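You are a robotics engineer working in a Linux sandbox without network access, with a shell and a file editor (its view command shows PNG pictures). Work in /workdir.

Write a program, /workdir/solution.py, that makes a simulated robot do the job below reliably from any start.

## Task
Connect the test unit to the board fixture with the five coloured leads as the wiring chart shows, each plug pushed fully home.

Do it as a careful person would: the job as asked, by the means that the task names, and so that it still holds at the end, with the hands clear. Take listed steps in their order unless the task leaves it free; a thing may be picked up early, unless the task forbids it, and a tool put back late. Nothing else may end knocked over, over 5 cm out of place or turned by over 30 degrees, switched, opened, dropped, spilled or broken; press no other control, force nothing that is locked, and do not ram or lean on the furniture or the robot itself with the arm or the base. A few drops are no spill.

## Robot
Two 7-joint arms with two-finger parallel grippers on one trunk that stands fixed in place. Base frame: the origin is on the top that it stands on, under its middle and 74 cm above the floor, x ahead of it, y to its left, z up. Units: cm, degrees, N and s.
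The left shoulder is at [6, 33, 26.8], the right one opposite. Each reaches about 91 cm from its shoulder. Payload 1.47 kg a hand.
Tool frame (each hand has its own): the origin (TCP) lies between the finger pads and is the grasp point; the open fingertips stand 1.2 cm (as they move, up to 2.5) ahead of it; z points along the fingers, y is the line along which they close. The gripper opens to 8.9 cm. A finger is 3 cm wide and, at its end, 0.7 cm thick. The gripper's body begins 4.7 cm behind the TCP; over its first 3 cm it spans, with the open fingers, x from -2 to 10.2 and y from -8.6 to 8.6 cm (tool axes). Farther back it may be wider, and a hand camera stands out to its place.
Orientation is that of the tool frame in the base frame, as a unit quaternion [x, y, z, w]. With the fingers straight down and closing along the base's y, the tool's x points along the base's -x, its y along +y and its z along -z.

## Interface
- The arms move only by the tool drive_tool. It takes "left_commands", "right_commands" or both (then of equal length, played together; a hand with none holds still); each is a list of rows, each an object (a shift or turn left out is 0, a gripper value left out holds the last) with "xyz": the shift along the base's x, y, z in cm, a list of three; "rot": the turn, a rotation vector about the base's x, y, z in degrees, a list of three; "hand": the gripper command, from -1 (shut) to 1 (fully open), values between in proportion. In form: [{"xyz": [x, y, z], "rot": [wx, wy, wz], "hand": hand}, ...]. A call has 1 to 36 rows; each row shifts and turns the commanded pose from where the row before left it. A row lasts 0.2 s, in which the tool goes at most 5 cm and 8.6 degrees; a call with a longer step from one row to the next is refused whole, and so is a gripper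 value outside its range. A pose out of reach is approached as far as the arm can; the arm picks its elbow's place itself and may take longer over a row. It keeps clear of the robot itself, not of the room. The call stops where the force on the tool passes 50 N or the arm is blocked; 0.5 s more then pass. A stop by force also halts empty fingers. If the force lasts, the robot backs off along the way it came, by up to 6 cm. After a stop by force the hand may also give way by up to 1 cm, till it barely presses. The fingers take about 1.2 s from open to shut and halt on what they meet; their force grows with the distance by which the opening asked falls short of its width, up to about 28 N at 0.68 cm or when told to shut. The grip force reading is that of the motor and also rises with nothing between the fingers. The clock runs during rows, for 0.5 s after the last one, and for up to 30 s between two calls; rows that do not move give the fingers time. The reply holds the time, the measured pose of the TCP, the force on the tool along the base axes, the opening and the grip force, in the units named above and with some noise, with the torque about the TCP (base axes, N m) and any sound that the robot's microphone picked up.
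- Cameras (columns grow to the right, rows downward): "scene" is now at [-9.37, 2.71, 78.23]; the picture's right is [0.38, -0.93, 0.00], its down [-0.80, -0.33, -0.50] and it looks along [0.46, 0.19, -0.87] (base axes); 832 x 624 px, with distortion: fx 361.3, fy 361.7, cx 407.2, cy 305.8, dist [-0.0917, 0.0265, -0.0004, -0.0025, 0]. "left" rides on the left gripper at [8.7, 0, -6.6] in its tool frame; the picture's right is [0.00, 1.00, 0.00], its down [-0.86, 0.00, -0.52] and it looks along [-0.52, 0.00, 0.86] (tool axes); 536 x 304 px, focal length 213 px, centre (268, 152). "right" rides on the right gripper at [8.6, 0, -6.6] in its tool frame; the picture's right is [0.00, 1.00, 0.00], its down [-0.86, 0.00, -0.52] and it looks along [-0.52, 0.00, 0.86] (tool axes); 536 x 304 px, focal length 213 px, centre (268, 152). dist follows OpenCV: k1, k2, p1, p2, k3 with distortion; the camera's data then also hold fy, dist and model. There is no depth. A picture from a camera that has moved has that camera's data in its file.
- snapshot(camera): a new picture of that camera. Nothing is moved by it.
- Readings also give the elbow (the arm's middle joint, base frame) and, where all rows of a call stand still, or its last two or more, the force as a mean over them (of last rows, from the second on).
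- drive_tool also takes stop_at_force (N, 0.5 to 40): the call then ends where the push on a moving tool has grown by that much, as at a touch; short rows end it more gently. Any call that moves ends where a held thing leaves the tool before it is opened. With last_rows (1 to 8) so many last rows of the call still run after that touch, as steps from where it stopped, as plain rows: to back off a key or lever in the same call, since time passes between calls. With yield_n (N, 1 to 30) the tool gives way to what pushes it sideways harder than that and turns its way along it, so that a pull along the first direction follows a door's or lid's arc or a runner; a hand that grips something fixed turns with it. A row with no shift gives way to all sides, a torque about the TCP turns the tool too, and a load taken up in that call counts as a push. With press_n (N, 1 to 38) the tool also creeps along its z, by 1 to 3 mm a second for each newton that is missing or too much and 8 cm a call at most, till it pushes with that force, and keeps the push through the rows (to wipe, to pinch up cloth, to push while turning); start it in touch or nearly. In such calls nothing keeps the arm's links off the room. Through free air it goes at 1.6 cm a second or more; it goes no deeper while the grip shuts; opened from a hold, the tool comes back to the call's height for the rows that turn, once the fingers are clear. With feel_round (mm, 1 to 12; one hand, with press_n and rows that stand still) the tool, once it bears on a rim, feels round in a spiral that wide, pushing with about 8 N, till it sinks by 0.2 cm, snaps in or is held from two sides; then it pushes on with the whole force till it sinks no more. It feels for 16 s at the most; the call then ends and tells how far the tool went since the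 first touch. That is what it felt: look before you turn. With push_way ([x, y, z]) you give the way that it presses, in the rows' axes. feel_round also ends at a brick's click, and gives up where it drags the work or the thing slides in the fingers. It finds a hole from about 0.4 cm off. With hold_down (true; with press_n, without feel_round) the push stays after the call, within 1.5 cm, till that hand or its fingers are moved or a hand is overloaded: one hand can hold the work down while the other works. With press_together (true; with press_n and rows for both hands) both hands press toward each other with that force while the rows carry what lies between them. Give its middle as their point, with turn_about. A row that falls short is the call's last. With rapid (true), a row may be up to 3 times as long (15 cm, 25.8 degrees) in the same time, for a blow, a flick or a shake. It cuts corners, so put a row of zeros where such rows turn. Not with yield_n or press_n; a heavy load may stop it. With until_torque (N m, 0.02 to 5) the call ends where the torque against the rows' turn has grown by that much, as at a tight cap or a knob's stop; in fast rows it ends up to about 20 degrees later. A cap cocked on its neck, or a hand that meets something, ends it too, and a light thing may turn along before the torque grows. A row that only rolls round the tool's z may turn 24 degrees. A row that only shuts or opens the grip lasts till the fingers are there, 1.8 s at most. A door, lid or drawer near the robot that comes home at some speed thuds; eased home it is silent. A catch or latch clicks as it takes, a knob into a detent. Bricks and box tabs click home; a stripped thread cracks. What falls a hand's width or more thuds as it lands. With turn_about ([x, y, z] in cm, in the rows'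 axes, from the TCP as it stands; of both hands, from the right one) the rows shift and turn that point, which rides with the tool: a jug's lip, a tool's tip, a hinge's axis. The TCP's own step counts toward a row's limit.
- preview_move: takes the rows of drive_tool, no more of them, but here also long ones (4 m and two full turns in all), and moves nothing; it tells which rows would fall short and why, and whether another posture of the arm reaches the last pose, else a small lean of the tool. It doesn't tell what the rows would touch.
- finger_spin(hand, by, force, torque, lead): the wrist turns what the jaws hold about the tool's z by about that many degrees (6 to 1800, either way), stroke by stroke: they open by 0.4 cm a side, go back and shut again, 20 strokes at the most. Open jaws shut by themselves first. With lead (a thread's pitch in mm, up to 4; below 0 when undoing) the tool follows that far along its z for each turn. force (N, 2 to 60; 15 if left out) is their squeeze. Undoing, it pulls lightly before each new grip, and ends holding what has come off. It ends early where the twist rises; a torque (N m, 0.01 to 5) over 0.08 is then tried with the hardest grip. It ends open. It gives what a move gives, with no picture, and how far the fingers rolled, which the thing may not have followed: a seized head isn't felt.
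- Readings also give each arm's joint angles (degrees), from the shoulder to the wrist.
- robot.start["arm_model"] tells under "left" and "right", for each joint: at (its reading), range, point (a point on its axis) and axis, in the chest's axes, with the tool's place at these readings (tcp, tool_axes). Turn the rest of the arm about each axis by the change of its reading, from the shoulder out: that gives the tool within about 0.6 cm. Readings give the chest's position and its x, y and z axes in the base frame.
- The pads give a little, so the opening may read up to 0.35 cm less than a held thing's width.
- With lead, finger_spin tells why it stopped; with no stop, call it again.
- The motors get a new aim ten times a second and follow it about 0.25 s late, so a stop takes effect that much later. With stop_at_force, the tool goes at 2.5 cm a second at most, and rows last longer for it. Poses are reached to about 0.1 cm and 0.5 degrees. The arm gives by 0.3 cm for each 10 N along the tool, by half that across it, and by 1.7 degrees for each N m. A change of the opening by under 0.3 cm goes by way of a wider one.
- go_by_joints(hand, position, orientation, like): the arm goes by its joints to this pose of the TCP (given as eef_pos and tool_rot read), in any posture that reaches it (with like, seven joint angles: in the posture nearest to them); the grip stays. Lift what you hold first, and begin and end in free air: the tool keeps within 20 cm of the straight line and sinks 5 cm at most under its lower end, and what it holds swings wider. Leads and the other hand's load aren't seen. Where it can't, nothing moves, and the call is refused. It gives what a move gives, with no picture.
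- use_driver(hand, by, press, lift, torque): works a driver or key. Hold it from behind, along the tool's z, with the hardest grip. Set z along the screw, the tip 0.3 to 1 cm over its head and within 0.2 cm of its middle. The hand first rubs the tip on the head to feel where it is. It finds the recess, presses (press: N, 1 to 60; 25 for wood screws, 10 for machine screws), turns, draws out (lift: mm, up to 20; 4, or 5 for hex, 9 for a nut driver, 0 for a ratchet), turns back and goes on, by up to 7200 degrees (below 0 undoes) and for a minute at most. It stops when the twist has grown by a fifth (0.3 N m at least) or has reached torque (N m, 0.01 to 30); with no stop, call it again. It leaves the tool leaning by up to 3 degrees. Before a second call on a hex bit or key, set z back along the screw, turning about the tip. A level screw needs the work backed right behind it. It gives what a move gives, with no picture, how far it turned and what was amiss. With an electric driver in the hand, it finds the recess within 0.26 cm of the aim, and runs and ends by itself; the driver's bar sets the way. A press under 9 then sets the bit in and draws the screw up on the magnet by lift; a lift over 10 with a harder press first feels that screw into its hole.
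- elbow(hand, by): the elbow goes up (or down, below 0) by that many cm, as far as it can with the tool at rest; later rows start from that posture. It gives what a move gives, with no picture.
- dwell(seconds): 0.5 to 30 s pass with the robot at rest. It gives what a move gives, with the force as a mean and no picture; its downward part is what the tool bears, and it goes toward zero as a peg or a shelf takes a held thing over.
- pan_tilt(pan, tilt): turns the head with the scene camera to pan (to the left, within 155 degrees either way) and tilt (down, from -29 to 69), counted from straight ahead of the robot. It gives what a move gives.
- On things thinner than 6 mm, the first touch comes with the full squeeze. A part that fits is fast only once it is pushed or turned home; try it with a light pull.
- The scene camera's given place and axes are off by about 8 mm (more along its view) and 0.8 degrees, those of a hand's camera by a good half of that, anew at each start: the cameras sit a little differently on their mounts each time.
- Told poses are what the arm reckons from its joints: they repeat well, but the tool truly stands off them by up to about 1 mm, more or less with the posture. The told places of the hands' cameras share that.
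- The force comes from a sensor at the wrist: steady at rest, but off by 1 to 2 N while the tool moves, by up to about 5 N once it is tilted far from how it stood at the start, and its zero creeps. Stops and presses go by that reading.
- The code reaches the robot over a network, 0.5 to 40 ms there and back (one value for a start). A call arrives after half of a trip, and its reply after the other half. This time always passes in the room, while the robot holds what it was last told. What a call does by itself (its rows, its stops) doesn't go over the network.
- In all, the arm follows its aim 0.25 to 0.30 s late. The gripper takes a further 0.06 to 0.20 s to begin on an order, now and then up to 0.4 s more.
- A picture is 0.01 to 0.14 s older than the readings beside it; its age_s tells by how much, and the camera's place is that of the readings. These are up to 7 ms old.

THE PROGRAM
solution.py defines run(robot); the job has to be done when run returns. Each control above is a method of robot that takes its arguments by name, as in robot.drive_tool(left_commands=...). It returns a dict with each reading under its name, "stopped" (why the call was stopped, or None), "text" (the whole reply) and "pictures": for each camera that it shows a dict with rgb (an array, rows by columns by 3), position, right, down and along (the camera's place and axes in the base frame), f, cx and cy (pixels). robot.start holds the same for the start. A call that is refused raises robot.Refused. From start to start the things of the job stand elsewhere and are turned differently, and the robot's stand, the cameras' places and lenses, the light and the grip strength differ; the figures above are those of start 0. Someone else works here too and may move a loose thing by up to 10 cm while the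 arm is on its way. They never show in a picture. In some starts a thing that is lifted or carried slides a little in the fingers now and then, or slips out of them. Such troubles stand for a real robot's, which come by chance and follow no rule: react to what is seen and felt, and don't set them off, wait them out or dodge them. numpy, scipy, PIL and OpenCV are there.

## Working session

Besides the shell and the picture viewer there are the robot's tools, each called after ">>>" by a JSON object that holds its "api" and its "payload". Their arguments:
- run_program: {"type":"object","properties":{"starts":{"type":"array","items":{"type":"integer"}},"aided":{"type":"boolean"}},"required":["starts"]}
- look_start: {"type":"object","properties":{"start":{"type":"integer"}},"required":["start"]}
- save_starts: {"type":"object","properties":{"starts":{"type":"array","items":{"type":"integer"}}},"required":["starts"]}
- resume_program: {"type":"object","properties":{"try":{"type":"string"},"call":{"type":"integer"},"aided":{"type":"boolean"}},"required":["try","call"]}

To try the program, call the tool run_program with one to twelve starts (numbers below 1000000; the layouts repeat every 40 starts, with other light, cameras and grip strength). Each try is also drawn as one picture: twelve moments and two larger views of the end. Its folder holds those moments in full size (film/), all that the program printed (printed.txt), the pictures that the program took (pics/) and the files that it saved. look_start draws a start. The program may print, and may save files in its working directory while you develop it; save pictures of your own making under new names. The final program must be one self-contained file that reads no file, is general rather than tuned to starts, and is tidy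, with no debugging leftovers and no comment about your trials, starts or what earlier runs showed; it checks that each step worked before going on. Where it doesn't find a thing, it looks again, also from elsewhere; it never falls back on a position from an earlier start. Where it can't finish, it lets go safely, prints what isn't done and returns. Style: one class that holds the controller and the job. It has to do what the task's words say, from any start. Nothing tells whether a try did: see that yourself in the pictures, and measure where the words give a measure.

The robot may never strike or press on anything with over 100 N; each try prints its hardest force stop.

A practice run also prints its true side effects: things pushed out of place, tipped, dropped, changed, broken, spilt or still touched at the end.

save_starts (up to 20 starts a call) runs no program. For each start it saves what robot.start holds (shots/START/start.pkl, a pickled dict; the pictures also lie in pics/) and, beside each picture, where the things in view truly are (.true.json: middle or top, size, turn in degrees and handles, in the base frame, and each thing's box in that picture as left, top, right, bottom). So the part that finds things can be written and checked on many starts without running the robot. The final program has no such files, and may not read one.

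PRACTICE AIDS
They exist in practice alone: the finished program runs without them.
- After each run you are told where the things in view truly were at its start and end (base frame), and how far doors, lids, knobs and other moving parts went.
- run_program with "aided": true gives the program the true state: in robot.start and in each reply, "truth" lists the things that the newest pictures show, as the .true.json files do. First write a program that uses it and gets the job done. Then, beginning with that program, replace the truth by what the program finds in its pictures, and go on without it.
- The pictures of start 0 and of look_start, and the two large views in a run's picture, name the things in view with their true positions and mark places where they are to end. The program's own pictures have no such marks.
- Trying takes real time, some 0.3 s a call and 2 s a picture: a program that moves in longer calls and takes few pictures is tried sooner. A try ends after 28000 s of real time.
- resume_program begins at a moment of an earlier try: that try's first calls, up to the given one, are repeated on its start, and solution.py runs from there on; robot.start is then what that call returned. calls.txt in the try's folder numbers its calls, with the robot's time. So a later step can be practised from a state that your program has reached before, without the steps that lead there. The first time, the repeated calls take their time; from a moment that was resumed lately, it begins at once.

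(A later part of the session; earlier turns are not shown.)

View /tmp/final_closeups.png

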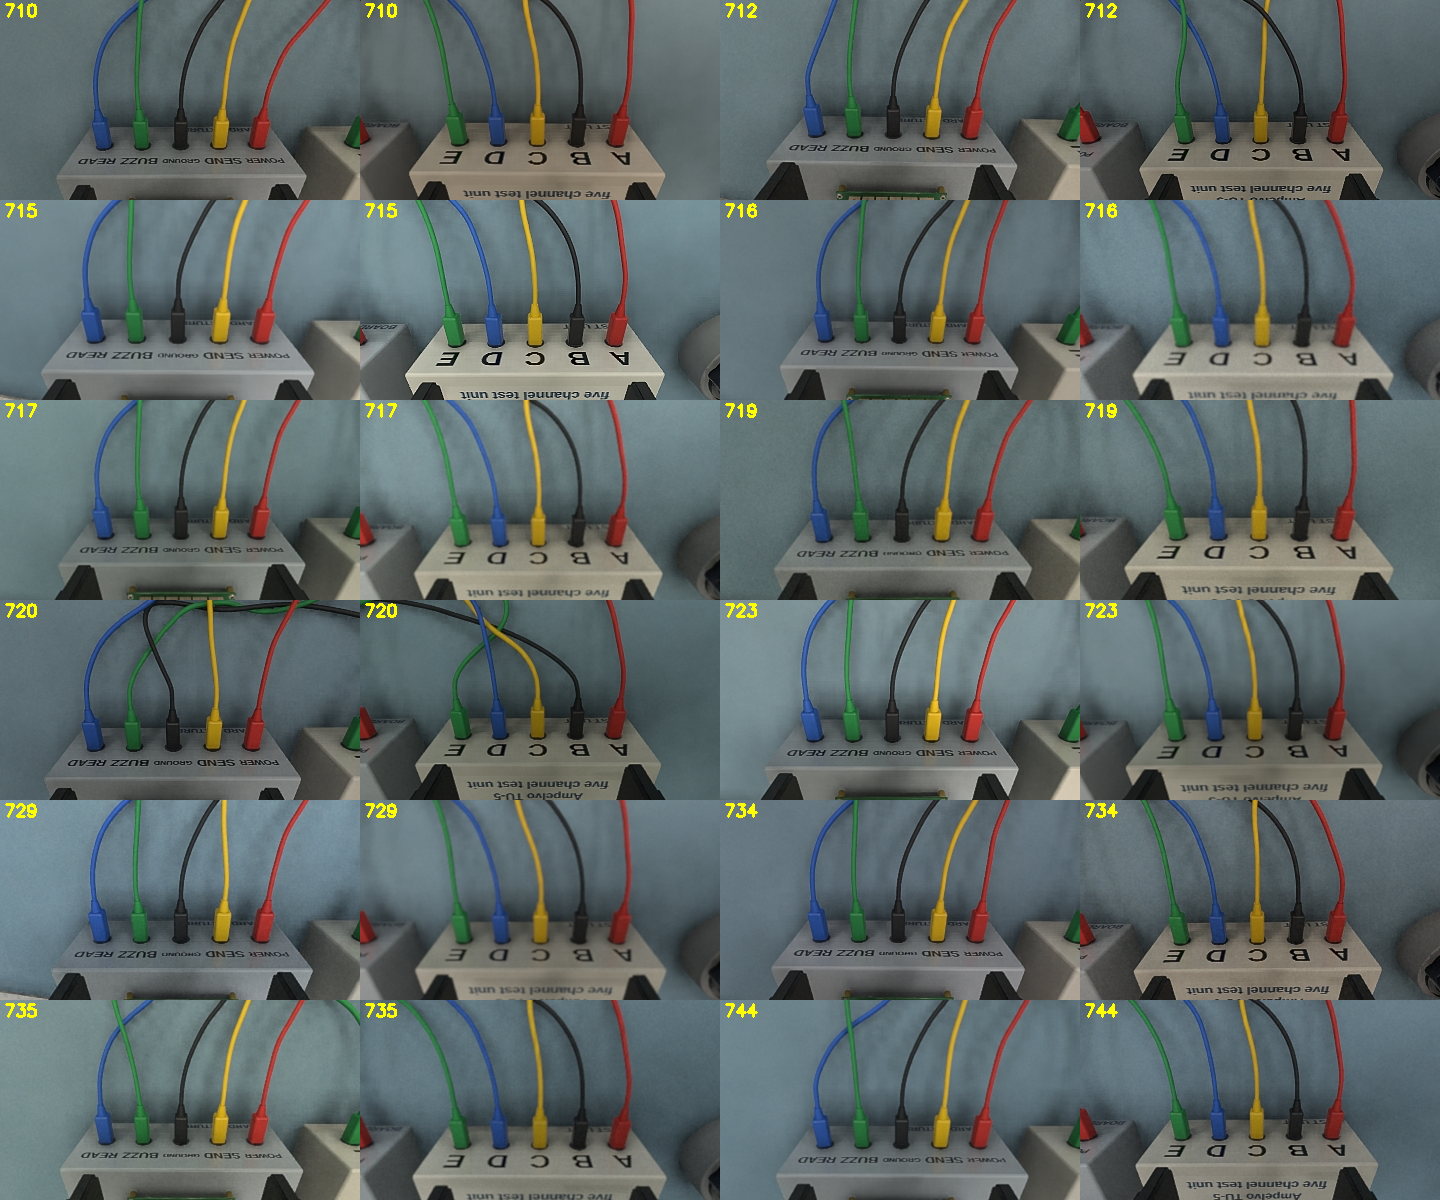

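```bash
cd /workdir && python3 - <<'EOF'
import glob, os, cv2, numpy as np
starts=[710,712,715,716,717,719,720,723,729,734,735,744]
def pics(s): return sorted(glob.glob(f'runs/056_start{s}/pics/*.png'), key=lambda f:int(os.path.basename(f).split('_')[0]))
def lab(f,t):
    im=cv2.resize(cv2.imread(f),(402,228),interpolation=cv2.INTER_AREA); cv2.putText(im,t,(4,16),0,0.55,(0,255,255),2); return im
T=[]
for s in starts:
    f=[f for f in pics(s) if f.endswith('left.png') and 33<int(os.path.basename(f)[:3])<45][0]
    T.append(lab(f,str(s)))
cv2.imwrite('/tmp/charts.png',np.vstack([np.hstack(T[i:i+4]) for i in range(0,12,4)]))
A=['121_left','165_right','170_right','308_left','319_right','324_right','329_right','346_right','357_right','380_right','384_left','387_right','417_right','427_right','433_right','442_right','453_right','485_right']
B=['064_left','169_right','174_right','180_right','204_right','212_right']
T=[lab(f'runs/056_start712/pics/{a}.png','712 '+a) for a in A]+[lab(f'runs/056_start729/pics/{a}.png','729 '+a) for a in B]
cv2.imwrite('/tmp/retries.png',np.vstack([np.hstack(T[i:i+4]) for i in range(0,24,4)]))
EOF
```

```text
(no output)
```

View /tmp/charts.png

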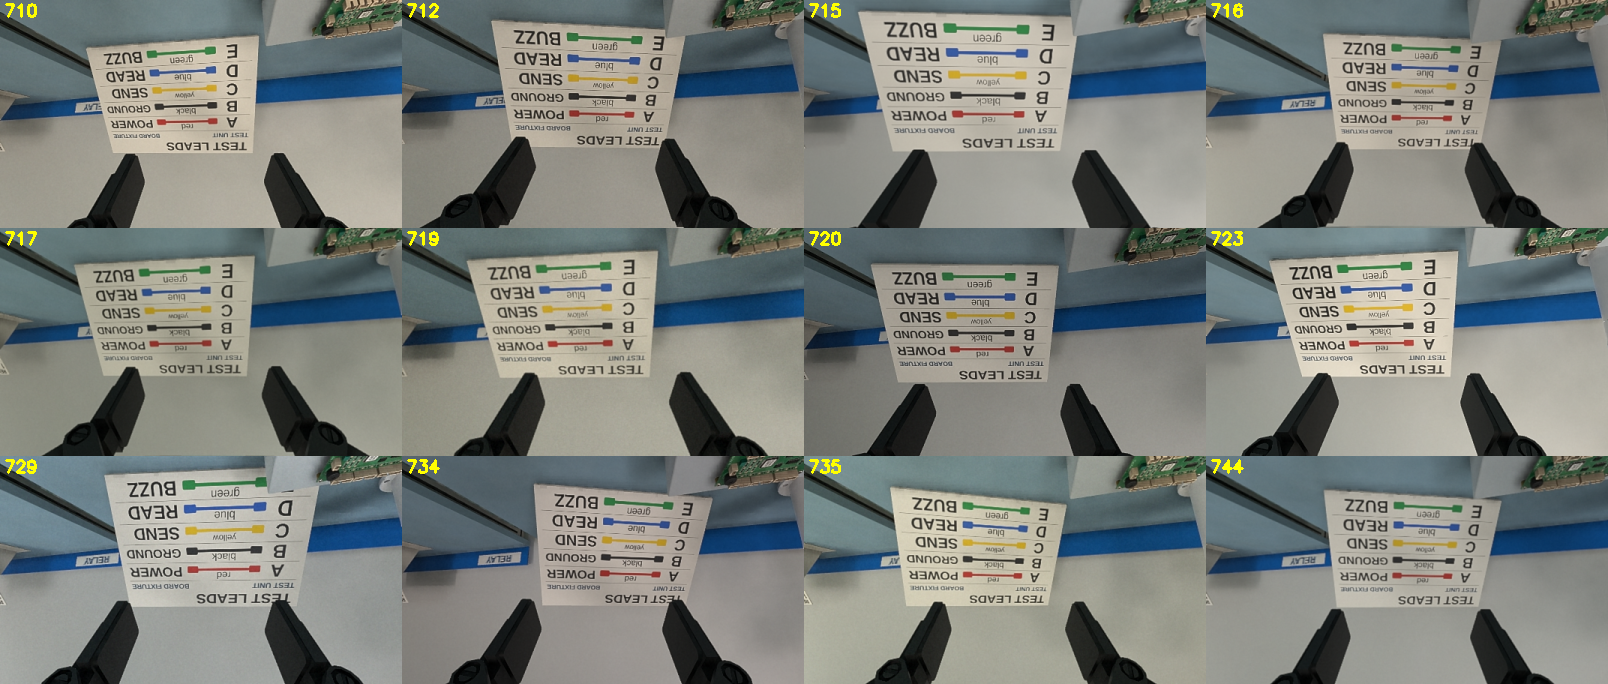

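View /tmp/retries.png

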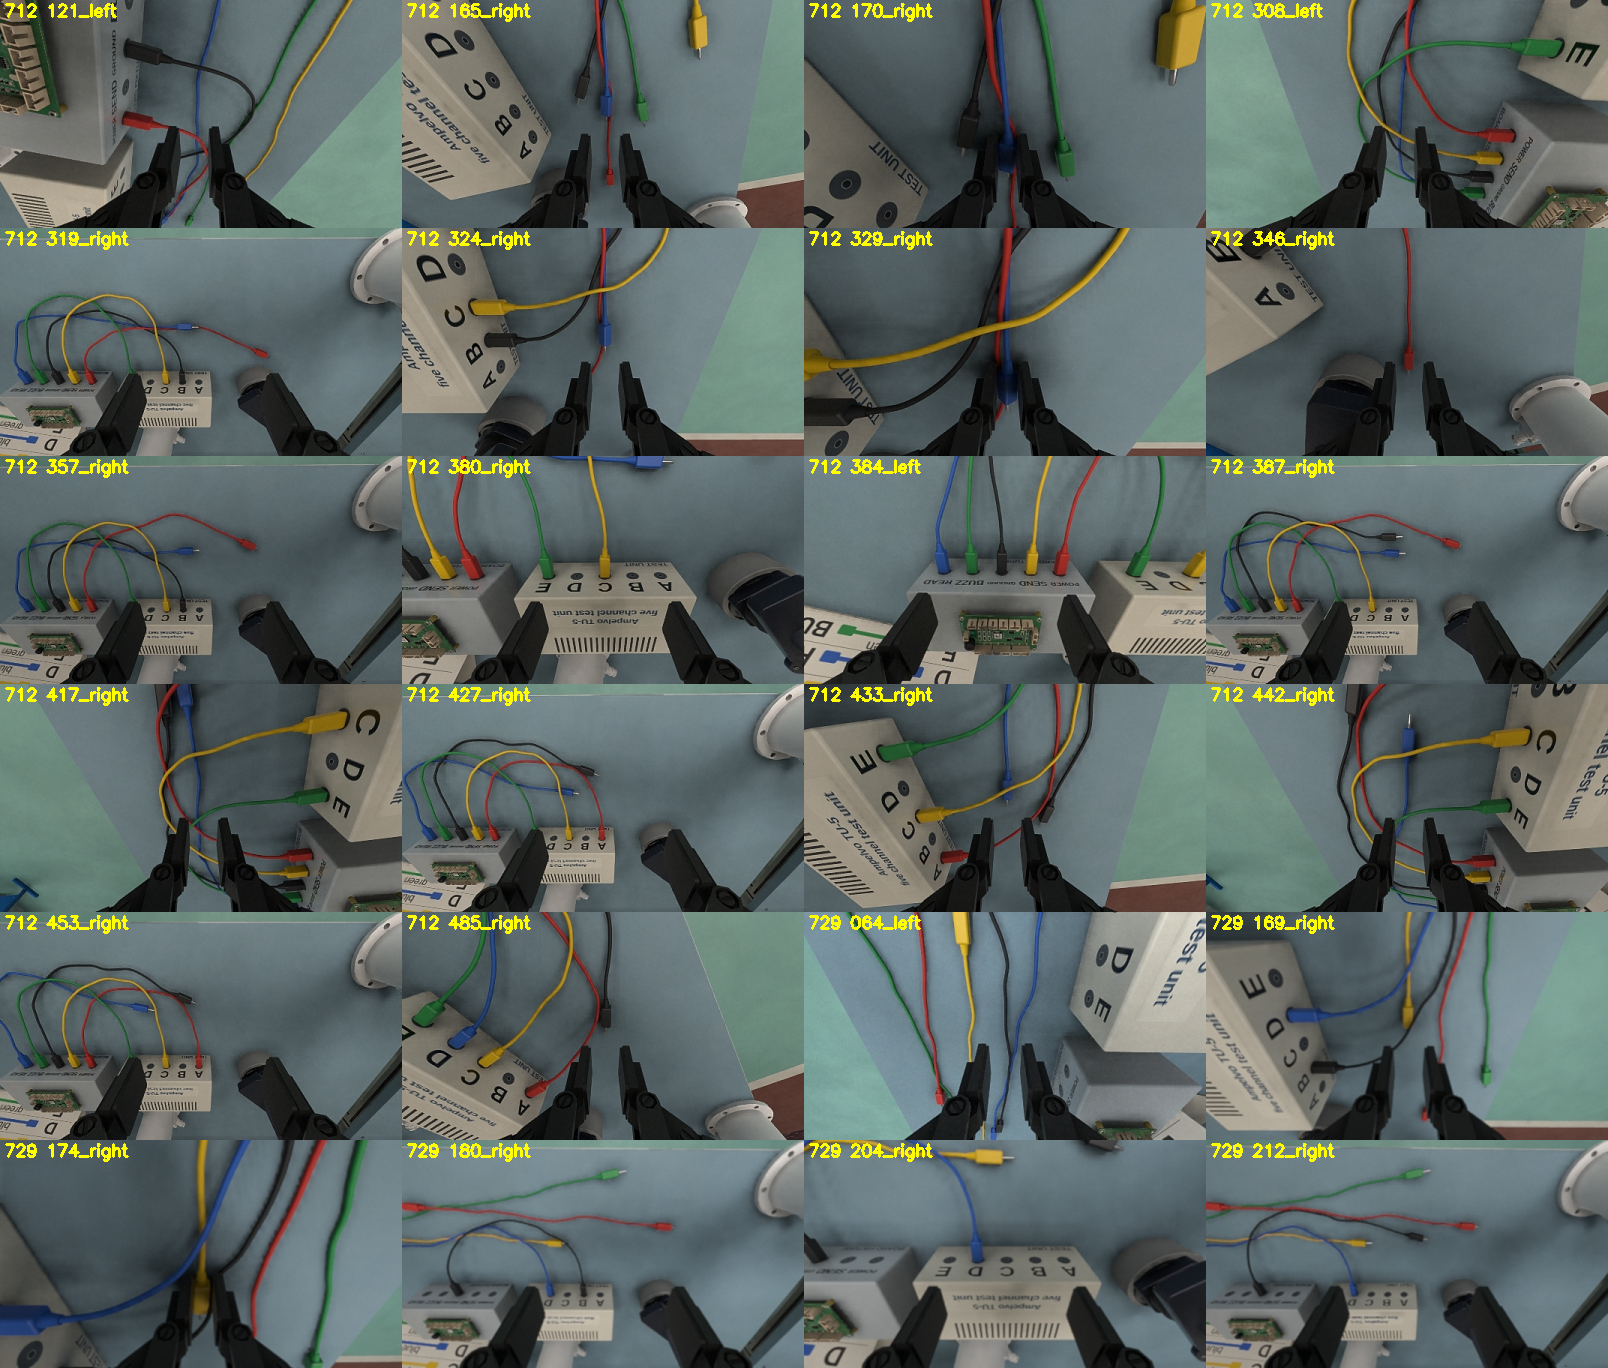

